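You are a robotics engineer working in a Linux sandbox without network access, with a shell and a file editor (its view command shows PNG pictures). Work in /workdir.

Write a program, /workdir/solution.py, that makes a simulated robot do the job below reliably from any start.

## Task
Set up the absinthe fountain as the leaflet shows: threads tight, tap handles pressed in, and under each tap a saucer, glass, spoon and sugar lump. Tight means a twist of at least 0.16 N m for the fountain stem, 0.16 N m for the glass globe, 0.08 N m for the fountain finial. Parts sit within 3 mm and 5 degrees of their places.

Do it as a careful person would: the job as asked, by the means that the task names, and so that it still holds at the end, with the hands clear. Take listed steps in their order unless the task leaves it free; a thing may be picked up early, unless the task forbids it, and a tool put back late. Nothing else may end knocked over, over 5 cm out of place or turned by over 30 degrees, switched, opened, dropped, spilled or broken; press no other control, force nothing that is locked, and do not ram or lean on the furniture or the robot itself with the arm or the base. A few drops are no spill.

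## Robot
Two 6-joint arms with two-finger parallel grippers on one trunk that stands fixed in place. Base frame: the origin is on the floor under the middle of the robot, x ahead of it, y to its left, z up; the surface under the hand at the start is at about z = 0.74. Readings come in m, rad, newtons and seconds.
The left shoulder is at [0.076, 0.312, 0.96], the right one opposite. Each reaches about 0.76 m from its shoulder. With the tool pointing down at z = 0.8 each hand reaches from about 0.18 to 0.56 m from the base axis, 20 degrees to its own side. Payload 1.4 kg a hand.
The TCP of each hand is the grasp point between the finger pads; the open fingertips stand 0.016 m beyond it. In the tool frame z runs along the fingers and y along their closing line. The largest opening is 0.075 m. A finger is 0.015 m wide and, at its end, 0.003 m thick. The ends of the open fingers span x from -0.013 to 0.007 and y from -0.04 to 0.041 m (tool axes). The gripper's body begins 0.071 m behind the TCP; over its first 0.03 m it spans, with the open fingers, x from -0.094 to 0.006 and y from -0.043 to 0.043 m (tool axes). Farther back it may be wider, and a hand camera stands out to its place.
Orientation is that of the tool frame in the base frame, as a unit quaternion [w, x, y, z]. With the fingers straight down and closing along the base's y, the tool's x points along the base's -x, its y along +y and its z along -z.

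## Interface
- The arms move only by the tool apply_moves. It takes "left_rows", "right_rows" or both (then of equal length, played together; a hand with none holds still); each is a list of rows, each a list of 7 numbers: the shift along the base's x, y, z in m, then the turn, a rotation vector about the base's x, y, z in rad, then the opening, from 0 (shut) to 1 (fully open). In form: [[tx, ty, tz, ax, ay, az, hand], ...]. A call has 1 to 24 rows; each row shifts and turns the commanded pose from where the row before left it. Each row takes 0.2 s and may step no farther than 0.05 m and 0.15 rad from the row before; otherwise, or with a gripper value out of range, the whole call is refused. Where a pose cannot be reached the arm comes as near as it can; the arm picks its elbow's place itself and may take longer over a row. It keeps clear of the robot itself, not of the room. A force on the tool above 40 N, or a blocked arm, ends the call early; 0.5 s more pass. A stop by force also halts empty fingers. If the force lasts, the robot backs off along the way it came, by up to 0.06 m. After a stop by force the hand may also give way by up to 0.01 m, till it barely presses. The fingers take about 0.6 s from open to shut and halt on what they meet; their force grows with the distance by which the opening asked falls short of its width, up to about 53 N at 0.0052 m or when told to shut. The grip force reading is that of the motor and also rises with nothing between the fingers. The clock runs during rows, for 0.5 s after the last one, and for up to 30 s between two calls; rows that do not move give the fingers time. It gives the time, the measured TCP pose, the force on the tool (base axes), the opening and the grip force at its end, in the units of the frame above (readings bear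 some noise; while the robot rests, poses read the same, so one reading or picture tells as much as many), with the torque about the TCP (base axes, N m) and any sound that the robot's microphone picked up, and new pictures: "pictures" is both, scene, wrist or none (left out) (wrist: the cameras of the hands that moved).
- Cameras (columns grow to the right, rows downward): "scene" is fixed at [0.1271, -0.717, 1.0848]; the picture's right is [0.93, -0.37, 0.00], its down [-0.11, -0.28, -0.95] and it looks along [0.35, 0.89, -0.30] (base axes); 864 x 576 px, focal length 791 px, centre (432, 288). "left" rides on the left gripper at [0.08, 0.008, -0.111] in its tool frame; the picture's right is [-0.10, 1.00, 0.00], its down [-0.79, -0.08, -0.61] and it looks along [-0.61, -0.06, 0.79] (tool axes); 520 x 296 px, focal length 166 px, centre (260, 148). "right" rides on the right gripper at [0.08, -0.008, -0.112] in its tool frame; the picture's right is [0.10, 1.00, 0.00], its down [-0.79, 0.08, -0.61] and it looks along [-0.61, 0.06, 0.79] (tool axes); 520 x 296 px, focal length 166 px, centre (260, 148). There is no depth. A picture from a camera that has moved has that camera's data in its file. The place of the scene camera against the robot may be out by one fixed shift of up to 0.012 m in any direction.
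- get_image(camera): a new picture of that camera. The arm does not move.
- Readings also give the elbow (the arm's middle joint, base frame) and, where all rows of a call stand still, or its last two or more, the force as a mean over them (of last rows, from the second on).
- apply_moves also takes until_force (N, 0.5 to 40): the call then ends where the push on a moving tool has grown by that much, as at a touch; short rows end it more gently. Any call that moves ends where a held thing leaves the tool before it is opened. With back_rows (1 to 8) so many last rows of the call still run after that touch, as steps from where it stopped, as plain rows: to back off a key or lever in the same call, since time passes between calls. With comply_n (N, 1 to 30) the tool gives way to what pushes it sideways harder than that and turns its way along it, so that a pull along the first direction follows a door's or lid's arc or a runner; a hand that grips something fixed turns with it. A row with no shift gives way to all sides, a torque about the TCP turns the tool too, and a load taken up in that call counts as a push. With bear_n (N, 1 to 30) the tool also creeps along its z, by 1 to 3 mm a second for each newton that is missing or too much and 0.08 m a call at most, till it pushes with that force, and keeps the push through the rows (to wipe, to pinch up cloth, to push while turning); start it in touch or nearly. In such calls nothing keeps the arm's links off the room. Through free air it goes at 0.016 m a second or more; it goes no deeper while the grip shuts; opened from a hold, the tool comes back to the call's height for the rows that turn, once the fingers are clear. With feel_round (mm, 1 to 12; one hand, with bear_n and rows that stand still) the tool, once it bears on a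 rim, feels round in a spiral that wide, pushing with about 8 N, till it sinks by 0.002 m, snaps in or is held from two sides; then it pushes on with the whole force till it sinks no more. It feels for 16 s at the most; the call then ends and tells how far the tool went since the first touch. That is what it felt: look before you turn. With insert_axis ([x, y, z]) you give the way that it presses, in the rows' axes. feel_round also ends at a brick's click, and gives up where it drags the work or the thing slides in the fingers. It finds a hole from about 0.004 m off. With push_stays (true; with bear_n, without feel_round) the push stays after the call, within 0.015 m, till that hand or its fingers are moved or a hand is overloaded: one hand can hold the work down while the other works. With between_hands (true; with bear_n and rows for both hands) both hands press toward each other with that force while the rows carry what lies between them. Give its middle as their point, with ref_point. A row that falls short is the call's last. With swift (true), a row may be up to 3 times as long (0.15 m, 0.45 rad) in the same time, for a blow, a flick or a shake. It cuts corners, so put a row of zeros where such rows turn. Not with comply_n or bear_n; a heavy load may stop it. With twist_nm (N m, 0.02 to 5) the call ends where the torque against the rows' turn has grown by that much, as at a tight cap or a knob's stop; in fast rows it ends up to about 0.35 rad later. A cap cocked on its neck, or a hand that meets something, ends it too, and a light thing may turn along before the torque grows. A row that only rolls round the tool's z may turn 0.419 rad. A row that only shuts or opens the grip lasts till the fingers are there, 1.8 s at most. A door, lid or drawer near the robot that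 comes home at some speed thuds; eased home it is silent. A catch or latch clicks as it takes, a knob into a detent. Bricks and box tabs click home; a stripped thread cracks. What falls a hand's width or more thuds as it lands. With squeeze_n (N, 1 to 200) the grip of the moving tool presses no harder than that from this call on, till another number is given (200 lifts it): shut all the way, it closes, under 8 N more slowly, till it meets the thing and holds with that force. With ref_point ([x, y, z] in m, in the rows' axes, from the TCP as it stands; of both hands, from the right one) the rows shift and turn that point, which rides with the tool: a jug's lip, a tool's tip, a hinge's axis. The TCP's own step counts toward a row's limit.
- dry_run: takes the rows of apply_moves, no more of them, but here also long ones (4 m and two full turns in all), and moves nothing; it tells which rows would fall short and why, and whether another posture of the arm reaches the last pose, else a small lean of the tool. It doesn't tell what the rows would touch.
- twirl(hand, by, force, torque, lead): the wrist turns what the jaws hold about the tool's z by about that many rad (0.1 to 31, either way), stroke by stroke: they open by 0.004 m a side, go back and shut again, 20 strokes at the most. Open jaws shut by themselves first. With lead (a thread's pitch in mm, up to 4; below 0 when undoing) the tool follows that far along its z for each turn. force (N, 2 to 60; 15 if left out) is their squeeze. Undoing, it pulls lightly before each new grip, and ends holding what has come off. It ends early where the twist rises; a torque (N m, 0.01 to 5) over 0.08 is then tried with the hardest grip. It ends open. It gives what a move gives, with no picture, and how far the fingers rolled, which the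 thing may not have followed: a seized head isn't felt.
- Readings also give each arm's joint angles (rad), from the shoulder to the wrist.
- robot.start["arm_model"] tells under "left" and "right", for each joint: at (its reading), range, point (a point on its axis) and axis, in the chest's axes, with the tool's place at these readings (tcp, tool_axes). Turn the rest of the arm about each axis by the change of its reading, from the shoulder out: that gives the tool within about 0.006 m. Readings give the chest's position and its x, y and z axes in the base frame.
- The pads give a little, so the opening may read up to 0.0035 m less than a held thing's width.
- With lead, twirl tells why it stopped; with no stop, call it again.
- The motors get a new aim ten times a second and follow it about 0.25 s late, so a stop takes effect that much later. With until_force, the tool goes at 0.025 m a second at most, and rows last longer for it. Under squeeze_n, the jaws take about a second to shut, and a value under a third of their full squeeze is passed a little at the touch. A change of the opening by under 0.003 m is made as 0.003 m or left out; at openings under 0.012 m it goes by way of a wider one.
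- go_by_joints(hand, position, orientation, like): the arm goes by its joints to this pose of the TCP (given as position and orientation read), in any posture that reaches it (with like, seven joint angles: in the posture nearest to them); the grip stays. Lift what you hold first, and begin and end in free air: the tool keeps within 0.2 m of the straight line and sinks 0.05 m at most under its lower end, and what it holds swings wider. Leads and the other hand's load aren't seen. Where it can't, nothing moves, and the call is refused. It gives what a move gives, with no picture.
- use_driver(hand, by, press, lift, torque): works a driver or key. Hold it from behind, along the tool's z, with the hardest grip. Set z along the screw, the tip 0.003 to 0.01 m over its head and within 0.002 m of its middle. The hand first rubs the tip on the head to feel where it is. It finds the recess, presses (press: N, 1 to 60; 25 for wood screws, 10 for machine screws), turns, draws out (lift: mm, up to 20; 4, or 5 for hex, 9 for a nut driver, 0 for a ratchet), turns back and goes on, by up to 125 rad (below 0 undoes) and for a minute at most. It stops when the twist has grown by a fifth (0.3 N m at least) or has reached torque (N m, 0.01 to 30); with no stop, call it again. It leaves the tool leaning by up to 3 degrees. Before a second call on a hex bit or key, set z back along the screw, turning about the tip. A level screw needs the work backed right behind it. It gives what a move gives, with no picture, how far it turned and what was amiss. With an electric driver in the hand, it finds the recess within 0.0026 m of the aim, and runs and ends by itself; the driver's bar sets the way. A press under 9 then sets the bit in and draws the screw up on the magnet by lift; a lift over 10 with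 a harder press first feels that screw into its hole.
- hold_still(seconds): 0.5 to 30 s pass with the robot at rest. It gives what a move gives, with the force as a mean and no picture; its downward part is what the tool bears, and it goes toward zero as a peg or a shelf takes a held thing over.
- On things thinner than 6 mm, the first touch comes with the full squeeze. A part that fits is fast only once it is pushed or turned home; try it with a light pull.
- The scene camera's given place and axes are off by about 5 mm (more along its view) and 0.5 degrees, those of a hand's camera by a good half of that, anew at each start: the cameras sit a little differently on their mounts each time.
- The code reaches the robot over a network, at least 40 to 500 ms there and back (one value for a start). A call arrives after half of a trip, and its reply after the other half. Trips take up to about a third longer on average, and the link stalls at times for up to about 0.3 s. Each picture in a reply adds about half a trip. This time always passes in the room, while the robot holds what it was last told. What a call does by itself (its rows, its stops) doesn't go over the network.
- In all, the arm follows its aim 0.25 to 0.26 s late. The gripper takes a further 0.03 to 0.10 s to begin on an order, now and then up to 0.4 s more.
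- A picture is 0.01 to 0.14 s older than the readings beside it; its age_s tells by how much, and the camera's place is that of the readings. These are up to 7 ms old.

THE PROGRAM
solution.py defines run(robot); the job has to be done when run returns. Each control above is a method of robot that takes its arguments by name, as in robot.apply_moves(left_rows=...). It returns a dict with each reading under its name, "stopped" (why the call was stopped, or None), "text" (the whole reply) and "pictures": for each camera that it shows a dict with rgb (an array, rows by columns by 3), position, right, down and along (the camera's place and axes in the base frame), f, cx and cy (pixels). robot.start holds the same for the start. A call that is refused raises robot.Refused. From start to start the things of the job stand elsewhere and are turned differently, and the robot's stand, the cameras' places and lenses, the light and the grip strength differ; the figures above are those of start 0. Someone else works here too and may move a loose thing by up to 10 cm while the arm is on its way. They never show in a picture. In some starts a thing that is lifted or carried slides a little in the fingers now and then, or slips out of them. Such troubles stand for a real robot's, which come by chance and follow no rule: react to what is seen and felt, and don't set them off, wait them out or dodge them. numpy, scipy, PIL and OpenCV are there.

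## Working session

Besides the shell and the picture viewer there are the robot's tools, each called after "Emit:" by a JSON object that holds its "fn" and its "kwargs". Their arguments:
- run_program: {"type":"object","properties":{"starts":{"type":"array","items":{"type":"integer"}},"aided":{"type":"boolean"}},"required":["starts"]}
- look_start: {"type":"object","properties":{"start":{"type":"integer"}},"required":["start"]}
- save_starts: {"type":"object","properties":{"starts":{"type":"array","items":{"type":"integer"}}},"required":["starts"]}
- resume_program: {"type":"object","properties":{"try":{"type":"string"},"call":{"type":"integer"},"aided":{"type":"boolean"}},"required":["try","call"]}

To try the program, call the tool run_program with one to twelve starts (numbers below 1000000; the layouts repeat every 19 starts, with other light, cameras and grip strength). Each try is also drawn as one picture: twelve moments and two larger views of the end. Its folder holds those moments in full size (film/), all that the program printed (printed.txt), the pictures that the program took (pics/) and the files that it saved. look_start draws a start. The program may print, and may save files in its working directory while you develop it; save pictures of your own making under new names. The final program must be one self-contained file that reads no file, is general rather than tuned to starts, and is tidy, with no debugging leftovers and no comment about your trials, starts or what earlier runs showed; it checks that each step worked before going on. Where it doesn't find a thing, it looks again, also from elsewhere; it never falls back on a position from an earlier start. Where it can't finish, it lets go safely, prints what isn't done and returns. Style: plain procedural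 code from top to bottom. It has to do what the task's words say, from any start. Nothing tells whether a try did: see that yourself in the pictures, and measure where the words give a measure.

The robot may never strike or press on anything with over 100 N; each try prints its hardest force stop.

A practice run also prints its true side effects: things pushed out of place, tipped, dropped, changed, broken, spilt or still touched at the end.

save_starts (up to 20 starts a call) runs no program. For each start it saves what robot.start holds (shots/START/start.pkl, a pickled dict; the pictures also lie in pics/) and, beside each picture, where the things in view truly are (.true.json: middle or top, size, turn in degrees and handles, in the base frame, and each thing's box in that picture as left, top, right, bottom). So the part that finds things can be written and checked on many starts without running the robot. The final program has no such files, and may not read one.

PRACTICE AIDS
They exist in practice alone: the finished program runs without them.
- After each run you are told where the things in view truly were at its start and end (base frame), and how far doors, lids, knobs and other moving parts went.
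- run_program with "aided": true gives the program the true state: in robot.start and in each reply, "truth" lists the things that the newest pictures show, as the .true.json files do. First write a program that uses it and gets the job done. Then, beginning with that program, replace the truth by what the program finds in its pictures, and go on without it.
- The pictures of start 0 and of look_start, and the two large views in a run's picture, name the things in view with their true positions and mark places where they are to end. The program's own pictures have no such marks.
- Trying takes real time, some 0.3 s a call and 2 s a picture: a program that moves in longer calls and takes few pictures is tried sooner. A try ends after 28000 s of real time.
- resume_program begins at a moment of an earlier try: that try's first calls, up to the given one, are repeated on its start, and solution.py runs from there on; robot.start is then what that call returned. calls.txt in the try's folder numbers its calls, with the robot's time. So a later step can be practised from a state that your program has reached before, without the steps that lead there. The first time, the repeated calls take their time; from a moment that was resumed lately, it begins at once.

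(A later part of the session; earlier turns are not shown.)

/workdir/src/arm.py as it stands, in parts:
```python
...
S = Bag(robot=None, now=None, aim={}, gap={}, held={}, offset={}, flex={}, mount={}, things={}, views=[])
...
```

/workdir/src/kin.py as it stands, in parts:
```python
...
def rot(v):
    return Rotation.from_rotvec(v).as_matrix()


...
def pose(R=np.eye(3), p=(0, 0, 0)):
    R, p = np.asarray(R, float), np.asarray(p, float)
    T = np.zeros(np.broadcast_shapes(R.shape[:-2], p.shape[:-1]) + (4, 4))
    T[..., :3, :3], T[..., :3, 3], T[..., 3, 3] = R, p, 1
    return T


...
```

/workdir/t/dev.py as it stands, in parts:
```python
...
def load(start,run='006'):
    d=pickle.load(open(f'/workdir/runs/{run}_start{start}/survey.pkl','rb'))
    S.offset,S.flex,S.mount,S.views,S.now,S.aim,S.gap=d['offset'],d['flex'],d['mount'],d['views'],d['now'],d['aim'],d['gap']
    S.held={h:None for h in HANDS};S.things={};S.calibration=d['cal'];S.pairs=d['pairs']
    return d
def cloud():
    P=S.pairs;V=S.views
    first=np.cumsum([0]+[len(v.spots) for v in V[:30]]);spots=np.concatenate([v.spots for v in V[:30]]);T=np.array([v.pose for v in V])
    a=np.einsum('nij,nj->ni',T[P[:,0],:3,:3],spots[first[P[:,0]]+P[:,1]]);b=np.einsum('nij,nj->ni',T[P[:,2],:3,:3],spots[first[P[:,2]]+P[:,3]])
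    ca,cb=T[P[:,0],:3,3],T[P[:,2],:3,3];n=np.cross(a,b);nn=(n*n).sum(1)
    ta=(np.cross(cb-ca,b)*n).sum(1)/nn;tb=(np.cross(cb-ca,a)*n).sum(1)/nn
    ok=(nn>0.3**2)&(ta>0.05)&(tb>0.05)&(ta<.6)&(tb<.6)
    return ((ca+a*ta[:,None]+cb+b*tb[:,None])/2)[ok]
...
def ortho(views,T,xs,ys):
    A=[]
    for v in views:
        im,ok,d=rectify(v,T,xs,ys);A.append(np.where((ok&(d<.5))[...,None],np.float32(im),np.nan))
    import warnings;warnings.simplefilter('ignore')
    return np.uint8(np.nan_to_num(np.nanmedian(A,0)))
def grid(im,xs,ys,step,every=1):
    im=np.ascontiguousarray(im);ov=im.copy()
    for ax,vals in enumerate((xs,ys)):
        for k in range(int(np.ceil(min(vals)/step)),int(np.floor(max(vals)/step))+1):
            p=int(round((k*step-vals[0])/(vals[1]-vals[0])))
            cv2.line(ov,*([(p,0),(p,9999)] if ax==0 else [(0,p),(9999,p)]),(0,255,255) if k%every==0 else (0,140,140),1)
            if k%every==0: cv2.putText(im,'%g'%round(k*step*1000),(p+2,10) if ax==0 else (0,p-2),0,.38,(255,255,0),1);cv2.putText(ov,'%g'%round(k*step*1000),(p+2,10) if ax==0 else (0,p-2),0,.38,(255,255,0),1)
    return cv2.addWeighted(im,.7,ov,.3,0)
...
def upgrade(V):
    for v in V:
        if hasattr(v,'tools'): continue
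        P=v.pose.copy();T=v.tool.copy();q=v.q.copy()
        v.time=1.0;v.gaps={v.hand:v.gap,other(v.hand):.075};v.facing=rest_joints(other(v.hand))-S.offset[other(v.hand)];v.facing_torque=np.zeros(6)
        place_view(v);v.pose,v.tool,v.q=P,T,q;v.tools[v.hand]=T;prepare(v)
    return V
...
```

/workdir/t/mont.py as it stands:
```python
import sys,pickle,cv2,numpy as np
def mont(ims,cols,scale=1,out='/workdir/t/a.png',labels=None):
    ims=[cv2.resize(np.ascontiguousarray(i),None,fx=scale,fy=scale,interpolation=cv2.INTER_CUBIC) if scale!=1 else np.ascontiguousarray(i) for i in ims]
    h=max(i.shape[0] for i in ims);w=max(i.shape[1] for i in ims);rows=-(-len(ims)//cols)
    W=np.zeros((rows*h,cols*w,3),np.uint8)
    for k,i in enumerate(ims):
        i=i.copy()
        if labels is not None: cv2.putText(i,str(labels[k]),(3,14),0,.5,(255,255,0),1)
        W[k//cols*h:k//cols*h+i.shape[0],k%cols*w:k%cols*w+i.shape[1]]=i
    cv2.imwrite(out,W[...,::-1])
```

```bash
cd /workdir; cat t/m1.py t/ex5.py t/ex4.py t/tr.py; ls runs runs/006_start0 runs/007_start0; python3 t/tr.py | head -60
```

```text
exec(open('/workdir/t/dev.py').read())
V=upgrade(close());A=V[:44]+V[45:]+upgrade(S.views)
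W=pose(rot([0.005,.0187,0]),(0,0,.7436))
init={'plinth':(488,245,0,-87),'bar stand':(378,236,0,-89),'bar':(376,236,30,-89),'washer stand':(361,451,0,0),'washer':(361,451,16,0),'guard':(498,-127,0,0),'lid':(511,-17,0,0),
'saucer':(389,779,0,0),'saucer 2':(535,724,0,0),'glass':(652,650,0,0),'glass 2':(666,763,0,0),'rack':(506,575,0,13),'spoon':(513,617,12,13),'spoon 2':(531,539,12,13),'dish':(384,-191,0,0),'holder':(379,-60,0,90),
'sugar':(393,-176,4,45),'sugar 2':(375,-205,4,75),'stem':(522,466,23,25,93),'globe':(590,-145,24,-5,66),'finial':(330,128,10,-137,90),'handle':(505,-305,13,88,105),'handle 2':(366,44,13,42,105)}
try: saved=pickle.load(open('/workdir/t/poses0.pkl','rb'))
except: saved={}
def kind(n): return n.rstrip(' 2')
for n,p in init.items():
    T=W@at(*p[:3],(0,0,p[3]))@at(turn=(0,p[4] if len(p)>4 else 0,0))
    if 'handle' in n: T=T@at(turn=(0,0,90))
    add_thing(n,SHAPES[kind(n)],saved.get(n,T))
def near(t,count=12):
    X=carry(t.pose,t.shape.centre);out=[]
    for v in A:
        u,d=project(v,X)
        if in_picture(v,u,d,10) and len(edges_in(v,t.shape,t.pose,[t.name]).points)>20: out.append((d,v))
    return [v for d,v in sorted(out,key=lambda a:a[0])[:count]]
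def refit(n,first=True):
    t=S.things[n];vs=near(t);flat=len(init[n])==4
    r=fit(t.shape,t.pose,vs,doubt(t.pose,.01,.002,.005 if flat else .1,.2,W[:3,2]),[n],ranges=(.008,.006,.004,.003,.002,.001,.001,.0005,.0003) if first else (.002,.001,.0005,.0003))
    t.pose=r.place;L=inv(W)@t.pose;print(n,(L[:3,3]*1000).round(1),'axis',L[:3,2].round(2),'yaw %.1f'%np.degrees(np.arctan2(L[1,0],L[0,0])),'sup %.2f'%r.support)
    saved[n]=t.pose;pickle.dump(saved,open('/workdir/t/poses0.pkl','wb'));return vs
if __name__=='__main__':
    ims=[]
    for a in sys.argv[1:]:
        n,*ks=a.split(':');t=S.things[n];refit(n)
        for k in ks: ims.append(overlay(V[int(k)],[(t.shape,t.pose)],carry(t.pose,t.shape.centre),t.shape.size*1.15,skip=[n]))
    if ims: mont(ims,4)
import pickle,time
def closeups(hand,X,dist,wish,n=6000):
    base=np.arctan2(X[1]-.3*SIDE[hand],X[0]-.06)
    R=aim(base+rng.uniform(-1.3,1.3,n),rng.uniform(0,1.9,n),rng.normal(size=n)*.35)
    ray=unit(np.c_[rng.uniform(-.9,.9,n),rng.uniform(-.5,.0,n),np.ones(n)])
    d=dist*rng.uniform(1,2.2,n)
    local=carry(S.mount[hand],ray*d[:,None])
    T=pose(R,X-np.einsum('nij,nj->ni',R,local))
    q,room=solve(hand,T);eye=carry(T,S.mount[hand][:3,3]);way=unit(eye-X)
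    w=np.array([-np.cos(wish[0])*np.cos(wish[1]),-np.sin(wish[0])*np.cos(wish[1]),np.sin(wish[1])])
    cost=np.log(d*ray[:,2])+2.5*np.arccos(way@w)+.5*np.hypot(ray[:,0],ray[:,1])
    I=np.nonzero(room>0)[0];I=I[np.argsort(cost[I])][:900]
    for part in np.array_split(I,12):
        ok=clearance(hand,q[part],0.075)>.013
        if ok.any(): return q[part[ok][0]]
def run(robot):
    begin(robot)
    d=pickle.load(open('/workdir/runs/006_start0/survey.pkl','rb'))
    S.offset,S.flex,S.mount=d['offset'],d['flex'],d['mount'];del S.things['unknown']
    W=pose(rot([0.005,.0187,0]),(0,0,.7436))
    S.things['table'].pose=W@at(z=-740)
    def put(name,form,x,y,yaw=0): add_thing(name,form,W@at(x,y,0,(0,0,yaw)))
    C=lambda r,h:shape(rod(r,0,h,GREY));B=lambda a,b,h:shape(block((-a,-b,0),(a,b,h),GREY))
    put('plinth',shape(block((-63,-175,0),(63,175,20),GREY),rod(6,0,34,GREY)),488,245,3)
    put('leaf',shape(hull([(0,-215,0),(0,215,0),(170,-215,290),(170,215,290),(250,-215,0),(250,215,0)],GREY)),590,245,1)
    put('wall',B(20,1500,900),830,0)
    put('bar',B(20,123,56),376,236,1);put('washer',C(22,26),361,451);put('guard',shape(rod(26,0,6,GREY),rod(9,0,114,GREY)),498,-127);put('lid',C(37,38),511,-17)
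    put('s1',C(53,21),389,779);put('s2',C(53,21),535,724);put('g1',C(36,126),652,650);put('g2',C(36,126),666,763)
    put('rack',B(90,80,15),490,570,13);put('stem',B(122,24,46),631,516,25);put('globe',C(75,115),645,-143)
    put('dish',C(40,22),384,-191);put('holder',B(23,56,26),379,-60);put('fin',C(18,23),318,118);put('h1',C(18,18),379,55);put('h2',C(18,18),507,-287)
    out=[]
    plan={'left':[('washer',(361,451,15),.05),('bar',(376,236,37),.09),('barL',(376,326,37),.06),('s1',(389,779,10),.09),('spoons',(490,570,12),.1),('stemfoot',(545,478,20),.06),('stem',(631,516,20),.12),('g1',(652,650,62),.1),('recess',(482,355,20),.08),('stud',(488,245,25),.05),('fin',(318,118,11),.05),('h1',(379,55,8),.05)],
     'right':[('dish',(384,-191,10),.06),('h2',(507,-287,8),.05),('guard',(498,-127,56),.1),('globe',(645,-143,55),.12),('lid',(511,-17,18),.07),('holder',(379,-60,12),.08),('barR',(376,146,37),.06)]}
    for hand in HANDS:
        park(other(hand))
        for name,X,dist in plan[hand]:
            X=carry(W,np.array(X)/1000);az=np.arctan2(X[1]-.3*SIDE[hand],X[0]-.06)
            for k,wish in enumerate([(az-.9,.15),(az,0),(az,1.5),(az+.9,.15)]):
                q=closeups(hand,X,dist,wish)
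                if q is None: continue
                try: travel(hand,q,1,.015)
                except Trouble as e: print(name,e);continue
                send(hand,[aimed(hand)]*2);v=snap(hand);v.name=name;v.X=X;out.append(v)
        if hand=='left':
            for X in [(.63,.09,.79),(.63,.19,.79),(.63,.3,.79),(.63,.39,.79),(.67,.09,.87),(.67,.19,.87),(.67,.3,.87),(.67,.39,.87),(.71,.15,.94),(.71,.33,.94)]:
                q=closeups(hand,np.array(X),.05,(0,.5))
                if q is None: continue
                try: travel(hand,q,1,.015)
                except Trouble as e: print(X,e);continue
                send(hand,[aimed(hand)]*2);v=snap(hand);v.name='leaf';v.X=np.array(X);out.append(v)
    pickle.dump(out,open('close.pkl','wb'));print(len(out),time.process_time())
import pickle,time
def run(robot):
    np.set_printoptions(precision=3,suppress=True,linewidth=200)
    begin(robot);t=time.process_time()
    survey();print('cpu',time.process_time()-t,S.now['clock'],len(S.pairs))
    sc=np.r_[[57.3]*15,[1000]*3];print(S.calibration.x[:36].reshape(2,18)*sc);print(np.sqrt(np.diag(S.calibration.doubt)).reshape(2,18)*sc)
    sp=robot.get_image(camera='scene')
    pickle.dump(dict(views=S.views,pairs=S.pairs,offset=S.offset,flex=S.flex,mount=S.mount,cal=S.calibration,scene=sp['pictures']['scene'],now=S.now,aim=S.aim,gap=S.gap),open('survey.pkl','wb'))
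import json,glob,pickle,collections
T=collections.defaultdict(list)
for i in range(19):
    seen=set()
    for c in ['scene','left','right']:
        for t in json.load(open(f'shots/{i}/pics/000_{c}.true.json'))['things']:
            k=(t['name'],tuple(t['centre']))
            if k in seen: continue
            seen.add(k); T[t['name']].append((i,t))
for n,l in T.items():
    print(n,len(l),l[0][1]['size'], {k for _,t in l for k in t})
    print('  '+' | '.join(f"{i}: {t['centre'][0]:.3f},{t['centre'][1]:.3f},{t['centre'][2]:.3f} y{t['yaw']:.0f}"+(f" t{t['tilt']}" if t['tilt'] else '') for i,t in l))
for i in range(19):
    s=pickle.load(open(f'shots/{i}/start.pkl','rb'))
    print(i,s['left_position'],s['right_position'],s['chest position'],s['pictures']['scene']['position'],s['pictures']['scene']['f'],s['pictures']['left']['f'],s['pictures']['right']['f'],s['pictures']['left']['rgb'].shape)
runs:
002_start6
003_start0
004_start3
004_start6
004_start7
005_start6
006_start0
006_start1
006_start10
006_start11
006_start2
006_start3
006_start4
006_start5
006_start6
006_start7
006_start8
006_start9
007_start0

runs/006_start0:
calls.txt
film
film.png
pics
printed.txt
solution.py
survey.pkl

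runs/007_start0:
calls.txt
close.pkl
film
film.png
pics
printed.txt
solution.py
marble plinth 19 [0.35, 0.125, 0.033] {'yaw', 'tilt', 'centre', 'foot_top_z', 'box', 'size', 'name'}
  0: 0.481,0.239,0.756 y-88 | 1: 0.492,0.233,0.756 y-90 | 2: 0.384,0.313,0.756 y89 | 3: 0.444,0.275,0.756 y-93 | 4: 0.450,0.180,0.756 y-90 | 5: 0.481,0.224,0.756 y-90 | 6: 0.428,0.261,0.756 y-89 | 7: 0.377,0.149,0.756 y-89 | 8: 0.433,0.307,0.756 y-93 | 9: 0.428,0.284,0.756 y89 | 10: 0.444,0.271,0.756 y-93 | 11: 0.490,0.243,0.756 y-93 | 12: 0.443,0.315,0.756 y-95 | 13: 0.388,0.259,0.756 y-88 | 14: 0.389,0.193,0.756 y-88 | 15: 0.437,0.319,0.756 y-94 | 16: 0.493,0.252,0.756 y-92 | 17: 0.445,0.243,0.756 y-94 | 18: 0.393,0.266,0.756 y-84
tap bar 19 [0.242, 0.036, 0.034] {'yaw', 'tilt', 'centre', 'foot_top_z', 'box', 'size', 'name'}
  0: 0.370,0.230,0.777 y-90 | 1: 0.341,0.214,0.777 y-90 | 2: 0.265,0.303,0.777 y-96 | 3: 0.307,0.257,0.777 y-102 | 4: 0.341,0.241,0.777 y-85 | 5: 0.351,0.246,0.777 y-85 | 6: 0.320,0.272,0.777 y-88 | 7: 0.269,0.203,0.777 y-88 | 8: 0.317,0.251,0.777 y-91 | 9: 0.320,0.230,0.777 y-90 | 10: 0.304,0.215,0.777 y-81 | 11: 0.362,0.273,0.777 y-89 | 12: 0.307,0.236,0.777 y-85 | 13: 0.262,0.285,0.777 y-97 | 14: 0.268,0.233,0.777 y-82 | 15: 0.299,0.215,0.777 y-92 | 16: 0.344,0.215,0.777 y-87 | 17: 0.312,0.284,0.777 y-90 | 18: 0.262,0.212,0.777 y-92
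rubber washer 19 [0.032, 0.032, 0.003] {'yaw', 'tilt', 'centre', 'foot_top_z', 'box', 'size', 'name'}
  0: 0.358,0.446,0.757 y-112 | 1: 0.346,0.426,0.757 y-81 | 2: 0.270,0.568,0.757 y-106 | 3: 0.306,0.457,0.757 y-79 | 4: 0.315,0.440,0.757 y-53 | 5: 0.350,0.442,0.757 y-110 | 6: 0.312,0.476,0.757 y-101 | 7: 0.281,0.442,0.757 y-88 | 8: 0.308,0.455,0.757 y-95 | 9: 0.320,0.455,0.757 y-90 | 10: 0.306,0.407,0.757 y-93 | 11: 0.367,0.460,0.757 y-84 | 12: 0.316,0.542,0.757 y-76 | 13: 0.281,0.514,0.757 y-80 | 14: 0.260,0.420,0.757 y-92 | 15: 0.303,0.428,0.757 y-66 | 16: 0.361,0.429,0.757 y-119 | 17: 0.324,0.477,0.757 y-92 | 18: 0.250,0.408,0.757 y-97
ice guard 19 [0.05, 0.05, 0.113] {'yaw', 'tilt', 'centre', 'foot_top_z', 'box', 'size', 'name'}
  0: 0.486,-0.133,0.796 y-138 | 1: 0.595,-0.063,0.796 y95 | 2: 0.469,-0.048,0.796 y-29 | 3: 0.455,-0.071,0.796 y166 | 4: 0.432,-0.213,0.796 y78 | 5: 0.468,-0.293,0.796 y174 | 6: 0.485,-0.050,0.796 y23 | 7: 0.379,-0.206,0.796 y140 | 8: 0.601,-0.223,0.796 y-130 | 9: 0.575,-0.257,0.796 y-54 | 10: 0.579,-0.040,0.796 y-151 | 11: 0.535,-0.237,0.796 y-62 | 12: 0.477,0.018,0.796 y-60 | 13: 0.575,-0.282,0.796 y-77 | 14: 0.458,-0.213,0.796 y141 | 15: 0.636,-0.226,0.796 y-113 | 16: 0.576,-0.240,0.796 y158 | 17: 0.535,-0.251,0.796 y71 | 18: 0.437,-0.261,0.796 y-172
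fountain lid 19 [0.073, 0.073, 0.037] {'yaw', 'tilt', 'centre', 'foot_top_z', 'box', 'size', 'name'}
  0: 0.501,-0.024,0.758 y-90 | 1: 0.482,-0.031,0.758 y-32 | 2: 0.529,-0.150,0.758 y-60 | 3: 0.538,-0.276,0.758 y-125 | 4: 0.464,-0.113,0.758 y-109 | 5: 0.493,-0.024,0.758 y-107 | 6: 0.489,-0.145,0.758 y-9 | 7: 0.403,-0.087,0.758 y-84 | 8: 0.418,-0.005,0.758 y-23 | 9: 0.470,-0.016,0.758 y-130 | 10: 0.531,-0.264,0.758 y89 | 11: 0.514,-0.111,0.758 y-9 | 12: 0.529,-0.241,0.758 y3 | 13: 0.349,0.025,0.758 y175 | 14: 0.390,-0.053,0.758 y-151 | 15: 0.489,-0.096,0.758 y95 | 16: 0.490,-0.088,0.758 y104 | 17: 0.457,-0.018,0.758 y-170 | 18: 0.360,-0.027,0.758 y148
bistro saucer 38 [0.104, 0.101, 0.02] {'yaw', 'tilt', 'centre', 'foot_top_z', 'box', 'size', 'name'}
  0: 0.390,0.774,0.750 y50 | 0: 0.534,0.718,0.750 y-86 | 1: 0.348,0.733,0.750 y97 | 1: 0.499,0.732,0.750 y138 | 2: 0.290,0.831,0.750 y-85 | 2: 0.481,0.818,0.750 y-101 | 3: 0.341,0.729,0.750 y118 | 3: 0.490,0.728,0.750 y-174 | 4: 0.341,0.671,0.750 y-97 | 4: 0.498,0.706,0.750 y-65 | 5: 0.417,0.741,0.750 y-84 | 5: 0.547,0.713,0.750 y-97 | 6: 0.302,0.702,0.750 y97 | 6: 0.490,0.738,0.750 y-104 | 7: 0.298,0.659,0.750 y92 | 7: 0.444,0.690,0.750 y-81 | 8: 0.339,0.783,0.750 y-159 | 8: 0.479,0.772,0.750 y-89 | 9: 0.326,0.730,0.750 y49 | 9: 0.485,0.720,0.750 y-90 | 10: 0.289,0.728,0.750 y-149 | 10: 0.460,0.710,0.750 y-80 | 11: 0.392,0.762,0.750 y-178 | 11: 0.547,0.727,0.750 y-100 | 12: 0.328,0.778,0.750 y-99 | 12: 0.458,0.781,0.750 y-93 | 13: 0.298,0.745,0.750 y-8 | 13: 0.445,0.726,0.750 y-82 | 14: 0.324,0.696,0.750 y-27 | 14: 0.483,0.679,0.750 y-168 | 15: 0.363,0.786,0.750 y-97 | 15: 0.485,0.770,0.750 y-90 | 16: 0.381,0.714,0.750 y165 | 16: 0.534,0.732,0.750 y-82 | 17: 0.301,0.714,0.750 y-42 | 17: 0.471,0.722,0.750 y149 | 18: 0.280,0.750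,0.750 y-30 | 18: 0.432,0.744,0.750 y-93
absinthe glass 38 [0.07, 0.068, 0.125] {'yaw', 'tilt', 'centre', 'foot_top_z', 'box', 'size', 'name'}
  0: 0.652,0.642,0.802 y125 | 0: 0.668,0.755,0.802 y88 | 1: 0.642,0.680,0.802 y104 | 1: 0.655,0.778,0.802 y-13 | 2: 0.614,0.667,0.802 y5 | 2: 0.602,0.807,0.802 y-65 | 3: 0.629,0.566,0.802 y93 | 3: 0.608,0.681,0.802 y0 | 4: 0.608,0.469,0.802 y-120 | 4: 0.628,0.684,0.802 y86 | 5: 0.665,0.591,0.802 y6 | 5: 0.670,0.727,0.802 y0 | 6: 0.590,0.603,0.802 y105 | 6: 0.643,0.713,0.802 y162 | 7: 0.596,0.569,0.802 y-106 | 7: 0.584,0.676,0.802 y-91 | 8: 0.586,0.697,0.802 y-91 | 8: 0.617,0.788,0.802 y-1 | 9: 0.612,0.529,0.802 y-97 | 9: 0.619,0.685,0.802 y-90 | 10: 0.618,0.584,0.802 y-95 | 10: 0.638,0.707,0.802 y4 | 11: 0.699,0.625,0.802 y16 | 11: 0.683,0.747,0.802 y125 | 12: 0.623,0.646,0.802 y-74 | 12: 0.601,0.778,0.802 y-36 | 13: 0.566,0.553,0.802 y-144 | 13: 0.575,0.779,0.802 y95 | 14: 0.570,0.556,0.802 y-121 | 14: 0.612,0.705,0.802 y-55 | 15: 0.639,0.630,0.802 y-154 | 15: 0.592,0.776,0.802 y-81 | 16: 0.666,0.583,0.802 y88 | 16: 0.671,0.700,0.802 y38 | 17: 0.603,0.619,0.802 y-107 | 17: 0.626,0.729,0.802 y159 | 18: 0.542,0.624,0.802 y-84 | 18: 0.579,0.720,0.802 y100
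absinthe spoon 38 [0.16, 0.042, 0.002] {'yaw', 'tilt', 'centre', 'foot_top_z', 'box', 'size', 'name'}
  0: 0.481,0.603,0.753 y-168 | 0: 0.498,0.525,0.753 y-168 | 1: 0.471,0.603,0.753 y177 | 1: 0.468,0.523,0.753 y177 | 2: 0.405,0.665,0.753 y-178 | 2: 0.408,0.585,0.753 y-178 | 3: 0.494,0.593,0.753 y169 | 3: 0.479,0.514,0.753 y169 | 4: 0.455,0.553,0.753 y-178 | 4: 0.458,0.473,0.753 y-178 | 5: 0.526,0.564,0.753 y178 | 5: 0.523,0.484,0.753 y178 | 6: 0.447,0.585,0.753 y178 | 6: 0.444,0.505,0.753 y178 | 7: 0.411,0.517,0.753 y179 | 7: 0.409,0.437,0.753 y179 | 8: 0.439,0.642,0.753 y-178 | 8: 0.441,0.562,0.753 y-178 | 9: 0.443,0.600,0.753 y-180 | 9: 0.443,0.520,0.753 y-180 | 10: 0.437,0.597,0.753 y178 | 10: 0.434,0.517,0.753 y178 | 11: 0.481,0.589,0.753 y-173 | 11: 0.490,0.510,0.753 y-173 | 12: 0.445,0.644,0.753 y-160 | 12: 0.473,0.569,0.753 y-160 | 13: 0.406,0.583,0.753 y178 | 13: 0.403,0.504,0.753 y178 | 14: 0.383,0.534,0.753 y-176 | 14: 0.388,0.454,0.753 y-176 | 15: 0.422,0.649,0.753 y-167 | 15: 0.441,0.571,0.753 y-167 | 16: 0.508,0.591,0.753 y-168 | 16: 0.526,0.513,0.753 y-168 | 17: 0.455,0.587,0.753 y-177 | 17: 0.459,0.507,0.753 y-177 | 18: 0.388,0.611,0.753 y-177 | 18: 0.392,0.531,0.753 y-177
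sugar lump 38 [0.016, 0.016, 0.016] {'yaw', 'tilt', 'centre', 'foot_top_z', 'box', 'size', 'name'}
  0: 0.381,-0.181,0.752 y-136 | 0: 0.363,-0.210,0.752 y-106 | 1: 0.459,-0.260,0.752 y-135 | 1: 0.442,-0.290,0.752 y-105 | 2: 0.307,-0.164,0.752 y-109 | 2: 0.305,-0.198,0.752 y-79 | 3: 0.374,-0.245,0.752 y-130 | 3: 0.359,-0.276,0.752 y-100 | 4: 0.307,-0.285,0.752 y-108 | 4: 0.305,-0.319,0.752 y-78 | 5: 0.474,-0.186,0.752 y-92 | 5: 0.482,-0.219,0.752 y-62 | 6: 0.323,-0.240,0.752 y-80 | 6: 0.338,-0.270,0.752 y-50 | 7: 0.272,-0.257,0.752 y-116 | 7: 0.266,-0.290,0.752 y-86 | 8: 0.389,-0.139,0.752 y-77 | 8: 0.405,-0.169,0.752 y-47 | 9: 0.330,-0.223,0.752 y-105 | 9: 0.330,-0.257,0.752 y-75 | 10: 0.335,-0.271,0.752 y-132 | 10: 0.320,-0.301,0.752 y-102 | 11: 0.399,-0.267,0.752 y-111 | 11: 0.395,-0.301,0.752 y-81 | 12: 0.318,-0.150,0.752 y-110 | 12: 0.314,-0.184,0.752 y-80 | 13: 0.275,-0.237,0.752 y-103 | 13: 0.276,-0.271,0.752 y-73 | 14: 0.367,-0.321,0.752 y-81 | 14: 0.381,-0.352,0.752 y-51 | 15: 0.329,-0.117,0.752 y-116 | 15: 0.322,-0.150,0.752 y-86 | 16: 0.368,-0.178,0.752 y-105 | 16: 0.368,-0.212,0.752 y-75 | 17: 0.337,-0.202,0.752 y-98 | 17: 0.341,-0.236,0.752 y-68 | 18: 0.326,-0.159,0.752 y-96 | 18: 0.331,-0.193,0.752 y-66
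fountain stem 19 [0.046, 0.046, 0.24] {'yaw', 'tilt', 'centre', 'foot_top_z', 'box', 'size', 'name'}
  0: 0.629,0.508,0.759 y24 t92 | 1: 0.649,0.481,0.760 y-57 t91 | 2: 0.571,0.590,0.760 y-96 t91 | 3: 0.685,0.487,0.860 y-84 | 4: 0.628,0.450,0.760 y-100 t91 | 5: 0.718,0.498,0.860 y-155 | 6: 0.633,0.492,0.860 y-97 | 7: 0.619,0.447,0.860 y-122 | 8: 0.654,0.538,0.760 y-114 t91 | 9: 0.616,0.773,0.755 y31 t90 | 10: 0.632,0.477,0.760 y-124 t91 | 11: 0.666,0.485,0.760 y-67 t91 | 12: 0.581,0.545,0.760 y-171 t91 | 13: 0.559,0.695,0.759 y27 t92 | 14: 0.592,0.435,0.760 y-130 t91 | 15: 0.667,0.533,0.860 y-90 | 16: 0.663,0.488,0.860 y-76 | 17: 0.683,0.510,0.860 y-147 | 18: 0.602,0.510,0.860 y175
glass globe 19 [0.112, 0.109, 0.14] {'yaw', 'tilt', 'centre', 'foot_top_z', 'box', 'size', 'name'}
  0: 0.631,-0.150,0.797 y84 t66 | 1: 0.700,-0.074,0.810 y-86 | 2: 0.636,0.047,0.797 y-7 t66 | 3: 0.624,-0.062,0.810 y-96 | 4: 0.654,-0.164,0.797 y143 t66 | 5: 0.679,-0.152,0.797 y169 t66 | 6: 0.607,-0.061,0.810 y-87 | 7: 0.525,-0.212,0.797 y170 t66 | 8: 0.633,-0.005,0.810 y-93 | 9: 0.652,-0.073,0.797 y-25 t66 | 10: 0.674,-0.231,0.797 y-157 t66 | 11: 0.668,-0.154,0.797 y123 t66 | 12: 0.599,-0.123,0.797 y170 t66 | 13: 0.502,-0.112,0.797 y62 t66 | 14: 0.615,-0.187,0.797 y145 t66 | 15: 0.666,-0.097,0.797 y-141 t66 | 16: 0.649,-0.074,0.797 y-22 t66 | 17: 0.647,-0.130,0.797 y179 t66 | 18: 0.621,-0.075,0.797 y-80 t66
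fountain finial 19 [0.022, 0.022, 0.033] {'yaw', 'tilt', 'centre', 'foot_top_z', 'box', 'size', 'name'}
  0: 0.313,0.112,0.751 y42 t90 | 1: 0.419,-0.176,0.751 y-164 t90 | 2: 0.415,-0.141,0.751 y-52 t90 | 3: 0.304,0.069,0.751 y120 t90 | 4: 0.435,-0.026,0.751 y-153 t90 | 5: 0.545,-0.116,0.751 y-4 t90 | 6: 0.556,-0.268,0.751 y1 t90 | 7: 0.627,-0.338,0.751 y-2 t90 | 8: 0.529,-0.046,0.751 y-145 t90 | 9: 0.529,-0.117,0.751 y-162 t90 | 10: 0.467,-0.060,0.751 y-74 t90 | 11: 0.361,0.067,0.751 y95 t90 | 12: 0.414,0.020,0.751 y82 t90 | 13: 0.413,-0.250,0.751 y154 t90 | 14: 0.379,-0.258,0.751 y3 t90 | 15: 0.437,0.026,0.751 y75 t90 | 16: 0.750,-0.222,0.751 y62 t90 | 17: 0.491,-0.116,0.751 y14 t90 | 18: 0.481,-0.102,0.751 y-75 t90
0 [0.2546, 0.4709, 0.9855] [0.3036, -0.1377, 0.9596] [0.0002, -0.0003, 0.96] [ 0.1271 -0.717   1.0848] 791.3 165.6 165.6 (296, 520, 3)
1 [0.2735, 0.4511, 0.9579] [0.2866, -0.172, 1.0063] [-0.0, -0.0, 0.9601] [0.1217 0.817  1.7429] 593.8 165.6 165.6 (296, 520, 3)
2 [0.2494, 0.4805, 0.9599] [0.309, -0.1243, 0.9607] [0.0001, -0.0003, 0.9599] [-0.2869 -0.2993  1.4521] 791.3 165.6 165.6 (296, 520, 3)
3 [0.2755, 0.4425, 1.0094] [0.307, -0.1298, 0.9607] [0.0, 0.0001, 0.9599] [ 0.0806 -0.3215  1.7298] 598.6 165.6 165.6 (296, 520, 3)
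4 [0.3027, 0.3963, 0.9603] [0.3419, -0.3521, 0.9596] [0.0, 0.0001, 0.9599] [-0.192  -0.6624  1.2663] 791.3 165.6 165.6 (296, 520, 3)
5 [0.2691, 0.4524, 0.9578] [0.3042, -0.1368, 0.9863] [0.0, 0.0001, 0.9601] [0.1252 0.7865 1.7004] 537.0 165.6 165.6 (296, 520, 3)
6 [0.2789, 0.4352, 0.9568] [0.3526, -0.1779, 0.9592] [-0.0001, 0.0001, 0.96] [-0.0735  0.3953  2.2255] 791.3 165.6 165.6 (296, 520, 3)
7 [0.3005, 0.3996, 0.9576] [0.315, -0.2367, 0.9595] [-0.0, -0.0001, 0.9599] [-0.3162 -0.5782  1.9135] 791.3 165.6 165.6 (296, 520, 3)
8 [0.251, 0.4765, 0.9863] [0.3177, -0.0931, 0.959] [0.0001, 0.0, 0.9601] [-0.2488 -0.6834  2.2217] 791.3 165.6 165.6 (296, 520, 3)
9 [0.2556, 0.4756, 0.9609] [0.2621, -0.0727, 0.9985] [0.0, 0.0, 0.96] [-0.4748 -0.5333  1.7342] 791.3 165.6 165.6 (296, 520, 3)
10 [0.2652, 0.069, 0.9894] [0.3211, -0.2293, 0.9597] [-0.0, 0.0001, 0.9599] [0.006  0.9026 1.659 ] 525.6 165.6 165.6 (296, 520, 3)
11 [0.3203, 0.0912, 0.9597] [0.309, -0.1243, 0.9591] [-0.0001, -0.0, 0.9602] [0.0803 1.1101 1.4518] 637.3 165.6 165.6 (296, 520, 3)
12 [0.263, 0.4612, 0.9595] [0.3727, -0.1904, 0.959] [0.0001, 0.0, 0.96] [-0.2312 -0.8831  2.1657] 791.3 165.6 165.6 (296, 520, 3)
13 [0.2735, 0.4501, 0.9987] [0.3498, -0.1842, 0.9593] [-0.0, 0.0, 0.9601] [ 0.0287 -0.4995  1.6017] 562.4 165.6 165.6 (296, 520, 3)
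14 [0.2724, 0.0287, 0.9607] [0.3343, -0.2102, 0.9596] [-0.0001, 0.0001, 0.9599] [-0.5084  1.2725  2.044 ] 791.3 165.6 165.6 (296, 520, 3)
15 [0.2999, 0.5511, 0.9606] [0.2568, -0.0902, 1.0146] [0.0, -0.0, 0.9601] [-0.622   1.3933  1.8395] 791.3 165.6 165.6 (296, 520, 3)
16 [0.2575, 0.4683, 0.9799] [0.2655, -0.4575, 0.958] [-0.0001, -0.0001, 0.96] [0.0386 0.8021 1.7192] 601.3 165.6 165.6 (296, 520, 3)
17 [0.2801, 0.4422, 0.9586] [0.3321, -0.2111, 0.9595] [0.0001, 0.0002, 0.96] [-0.2865  1.1246  2.3201] 791.3 165.6 165.6 (296, 520, 3)
18 [0.2663, 0.4596, 0.9589] [0.3122, -0.1209, 0.9596] [-0.0, 0.0, 0.96] [-0.4131  1.0285  1.7389] 791.3 165.6 165.6 (296, 520, 3)
```

View /workdir/start0/pics/000_scene.png

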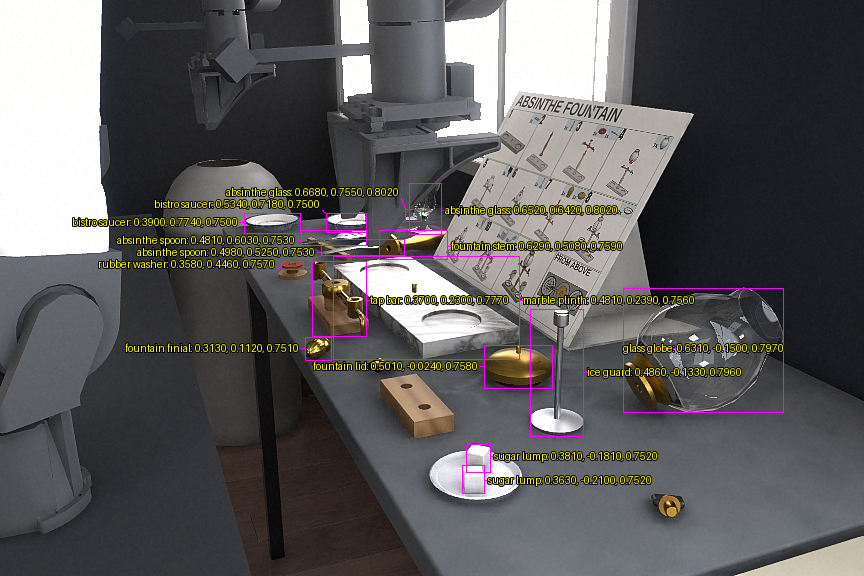

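```bash
cd /workdir; cat > t/f0.py <<'E'
exec(open('/workdir/t/dev.py').read())
load(int(sys.argv[1]));V=upgrade(S.views)
mont([V[k].rgb for k in (2,4,6,8,11,12,16,24,27)],3,1.0)
for s in range(12):
    load(s);P=cloud();P=P[(np.abs(P[:,2]-.735)<.025)&(P[:,0]>.2)&(P[:,0]<.75)]
    A=np.c_[P[:,0]-.5,P[:,1]-.2,np.ones(len(P))];best=None
    g=np.stack(np.meshgrid(np.arange(-.04,.04,.002),np.arange(-.02,.02,.002),np.arange(.72,.75,.0005)),-1).reshape(-1,3)
    sc=np.concatenate([(np.exp(-((a@A.T-P[:,2])/.0015)**2)-.5*((a@A.T-P[:,2])>.004)).sum(1) for a in np.array_split(g,40)]);b=g[sc.argmax()];print(s,len(P),b,sc.max(),(np.abs(A@b-P[:,2])<.002).sum())
E
python3 t/f0.py 9
```

```text
0 971 [-0.032 -0.002  0.75 ] 171.6702761766257 322
1 1164 [-0.024 -0.006  0.75 ] 99.21129258200148 277
2 770 [-0.04   0.002  0.749] 127.78380160973128 259
3 881 [-0.04   0.002  0.75 ] 98.33740614815513 226
4 1401 [-0.024 -0.008  0.75 ] 259.4732410960297 570
5 1267 [-0.04  -0.006  0.748] 147.27162450738044 295
6 1355 [-0.04  -0.006  0.75 ] 196.6383165033945 459
7 993 [-0.038 -0.01   0.75 ] 182.13981340112667 480
8 949 [-0.034  0.006  0.75 ] 128.41307234523225 383
9 1091 [-0.038 -0.     0.75 ] 119.4517675504705 271
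10 1277 [-0.04   0.006  0.75 ] 265.630989946324 548
11 1050 [-0.03  -0.002  0.75 ] 171.26236737089877 339
```

View /workdir/t/a.png

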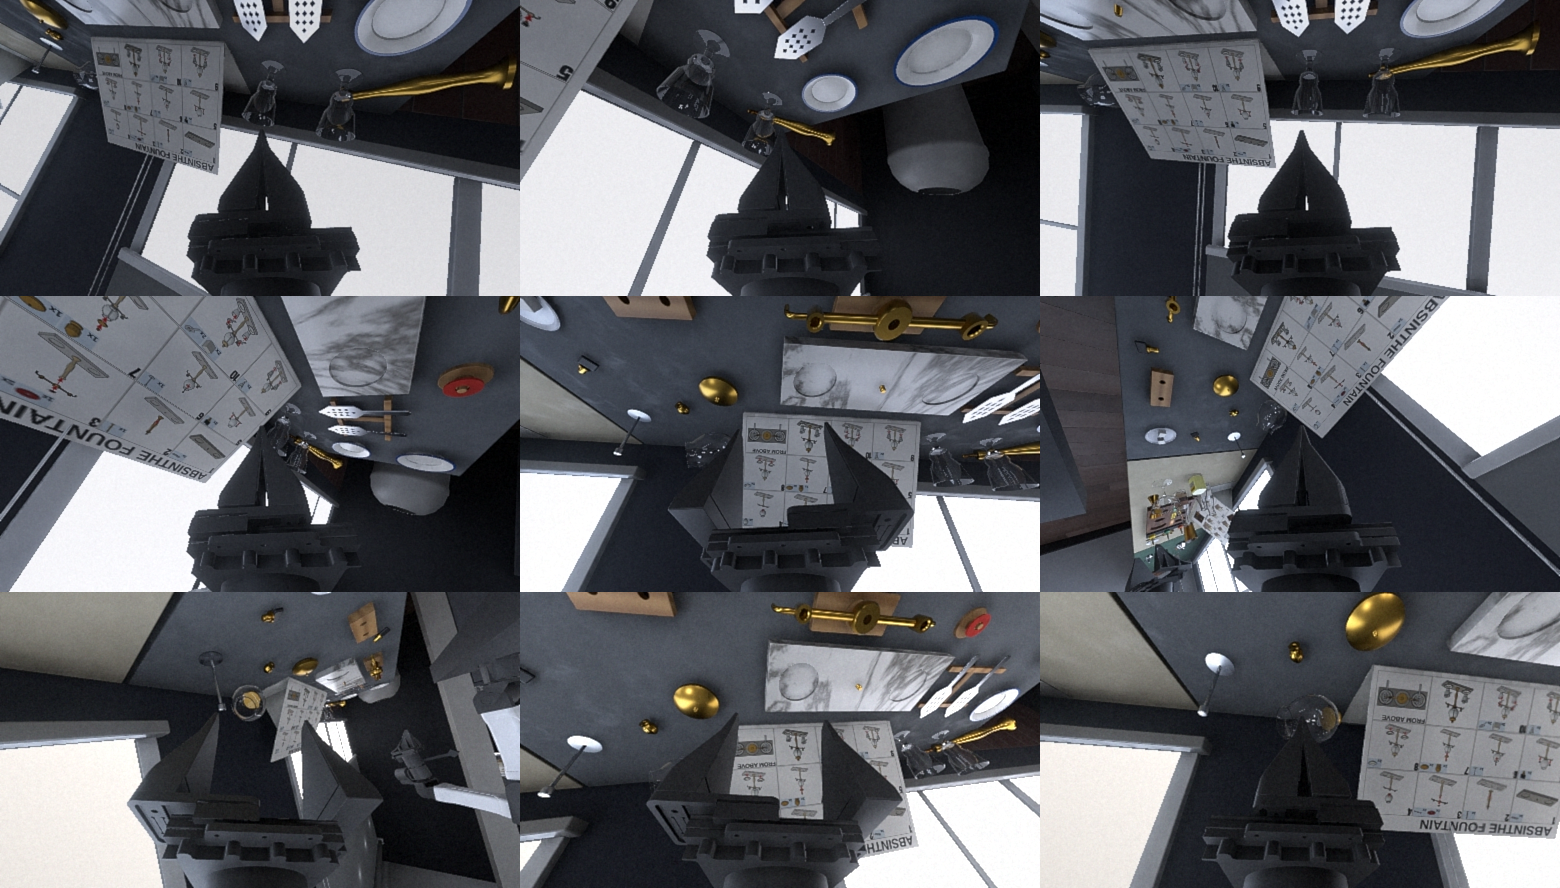

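```bash
cd /workdir; cat > t/f0.py <<'E'
exec(open('/workdir/t/dev.py').read())
ims=[]
for s in (1,2,4,7,9,10):
    load(s);V=upgrade(S.views)
    W=pose(rot([0.001,0.0187,0]),(0,0,0.7436))
    xs=np.arange(.1,.95,.003);ys=np.arange(-.6,1.05,.003)
    im=ortho(V,W,xs,ys);im=np.uint8(255*(im/255.)**.7)
    ims.append(grid(im,xs,ys,.1,2))
mont(ims,6,.92)
E
python3 t/f0.py 9
```

```text
(no output)
```

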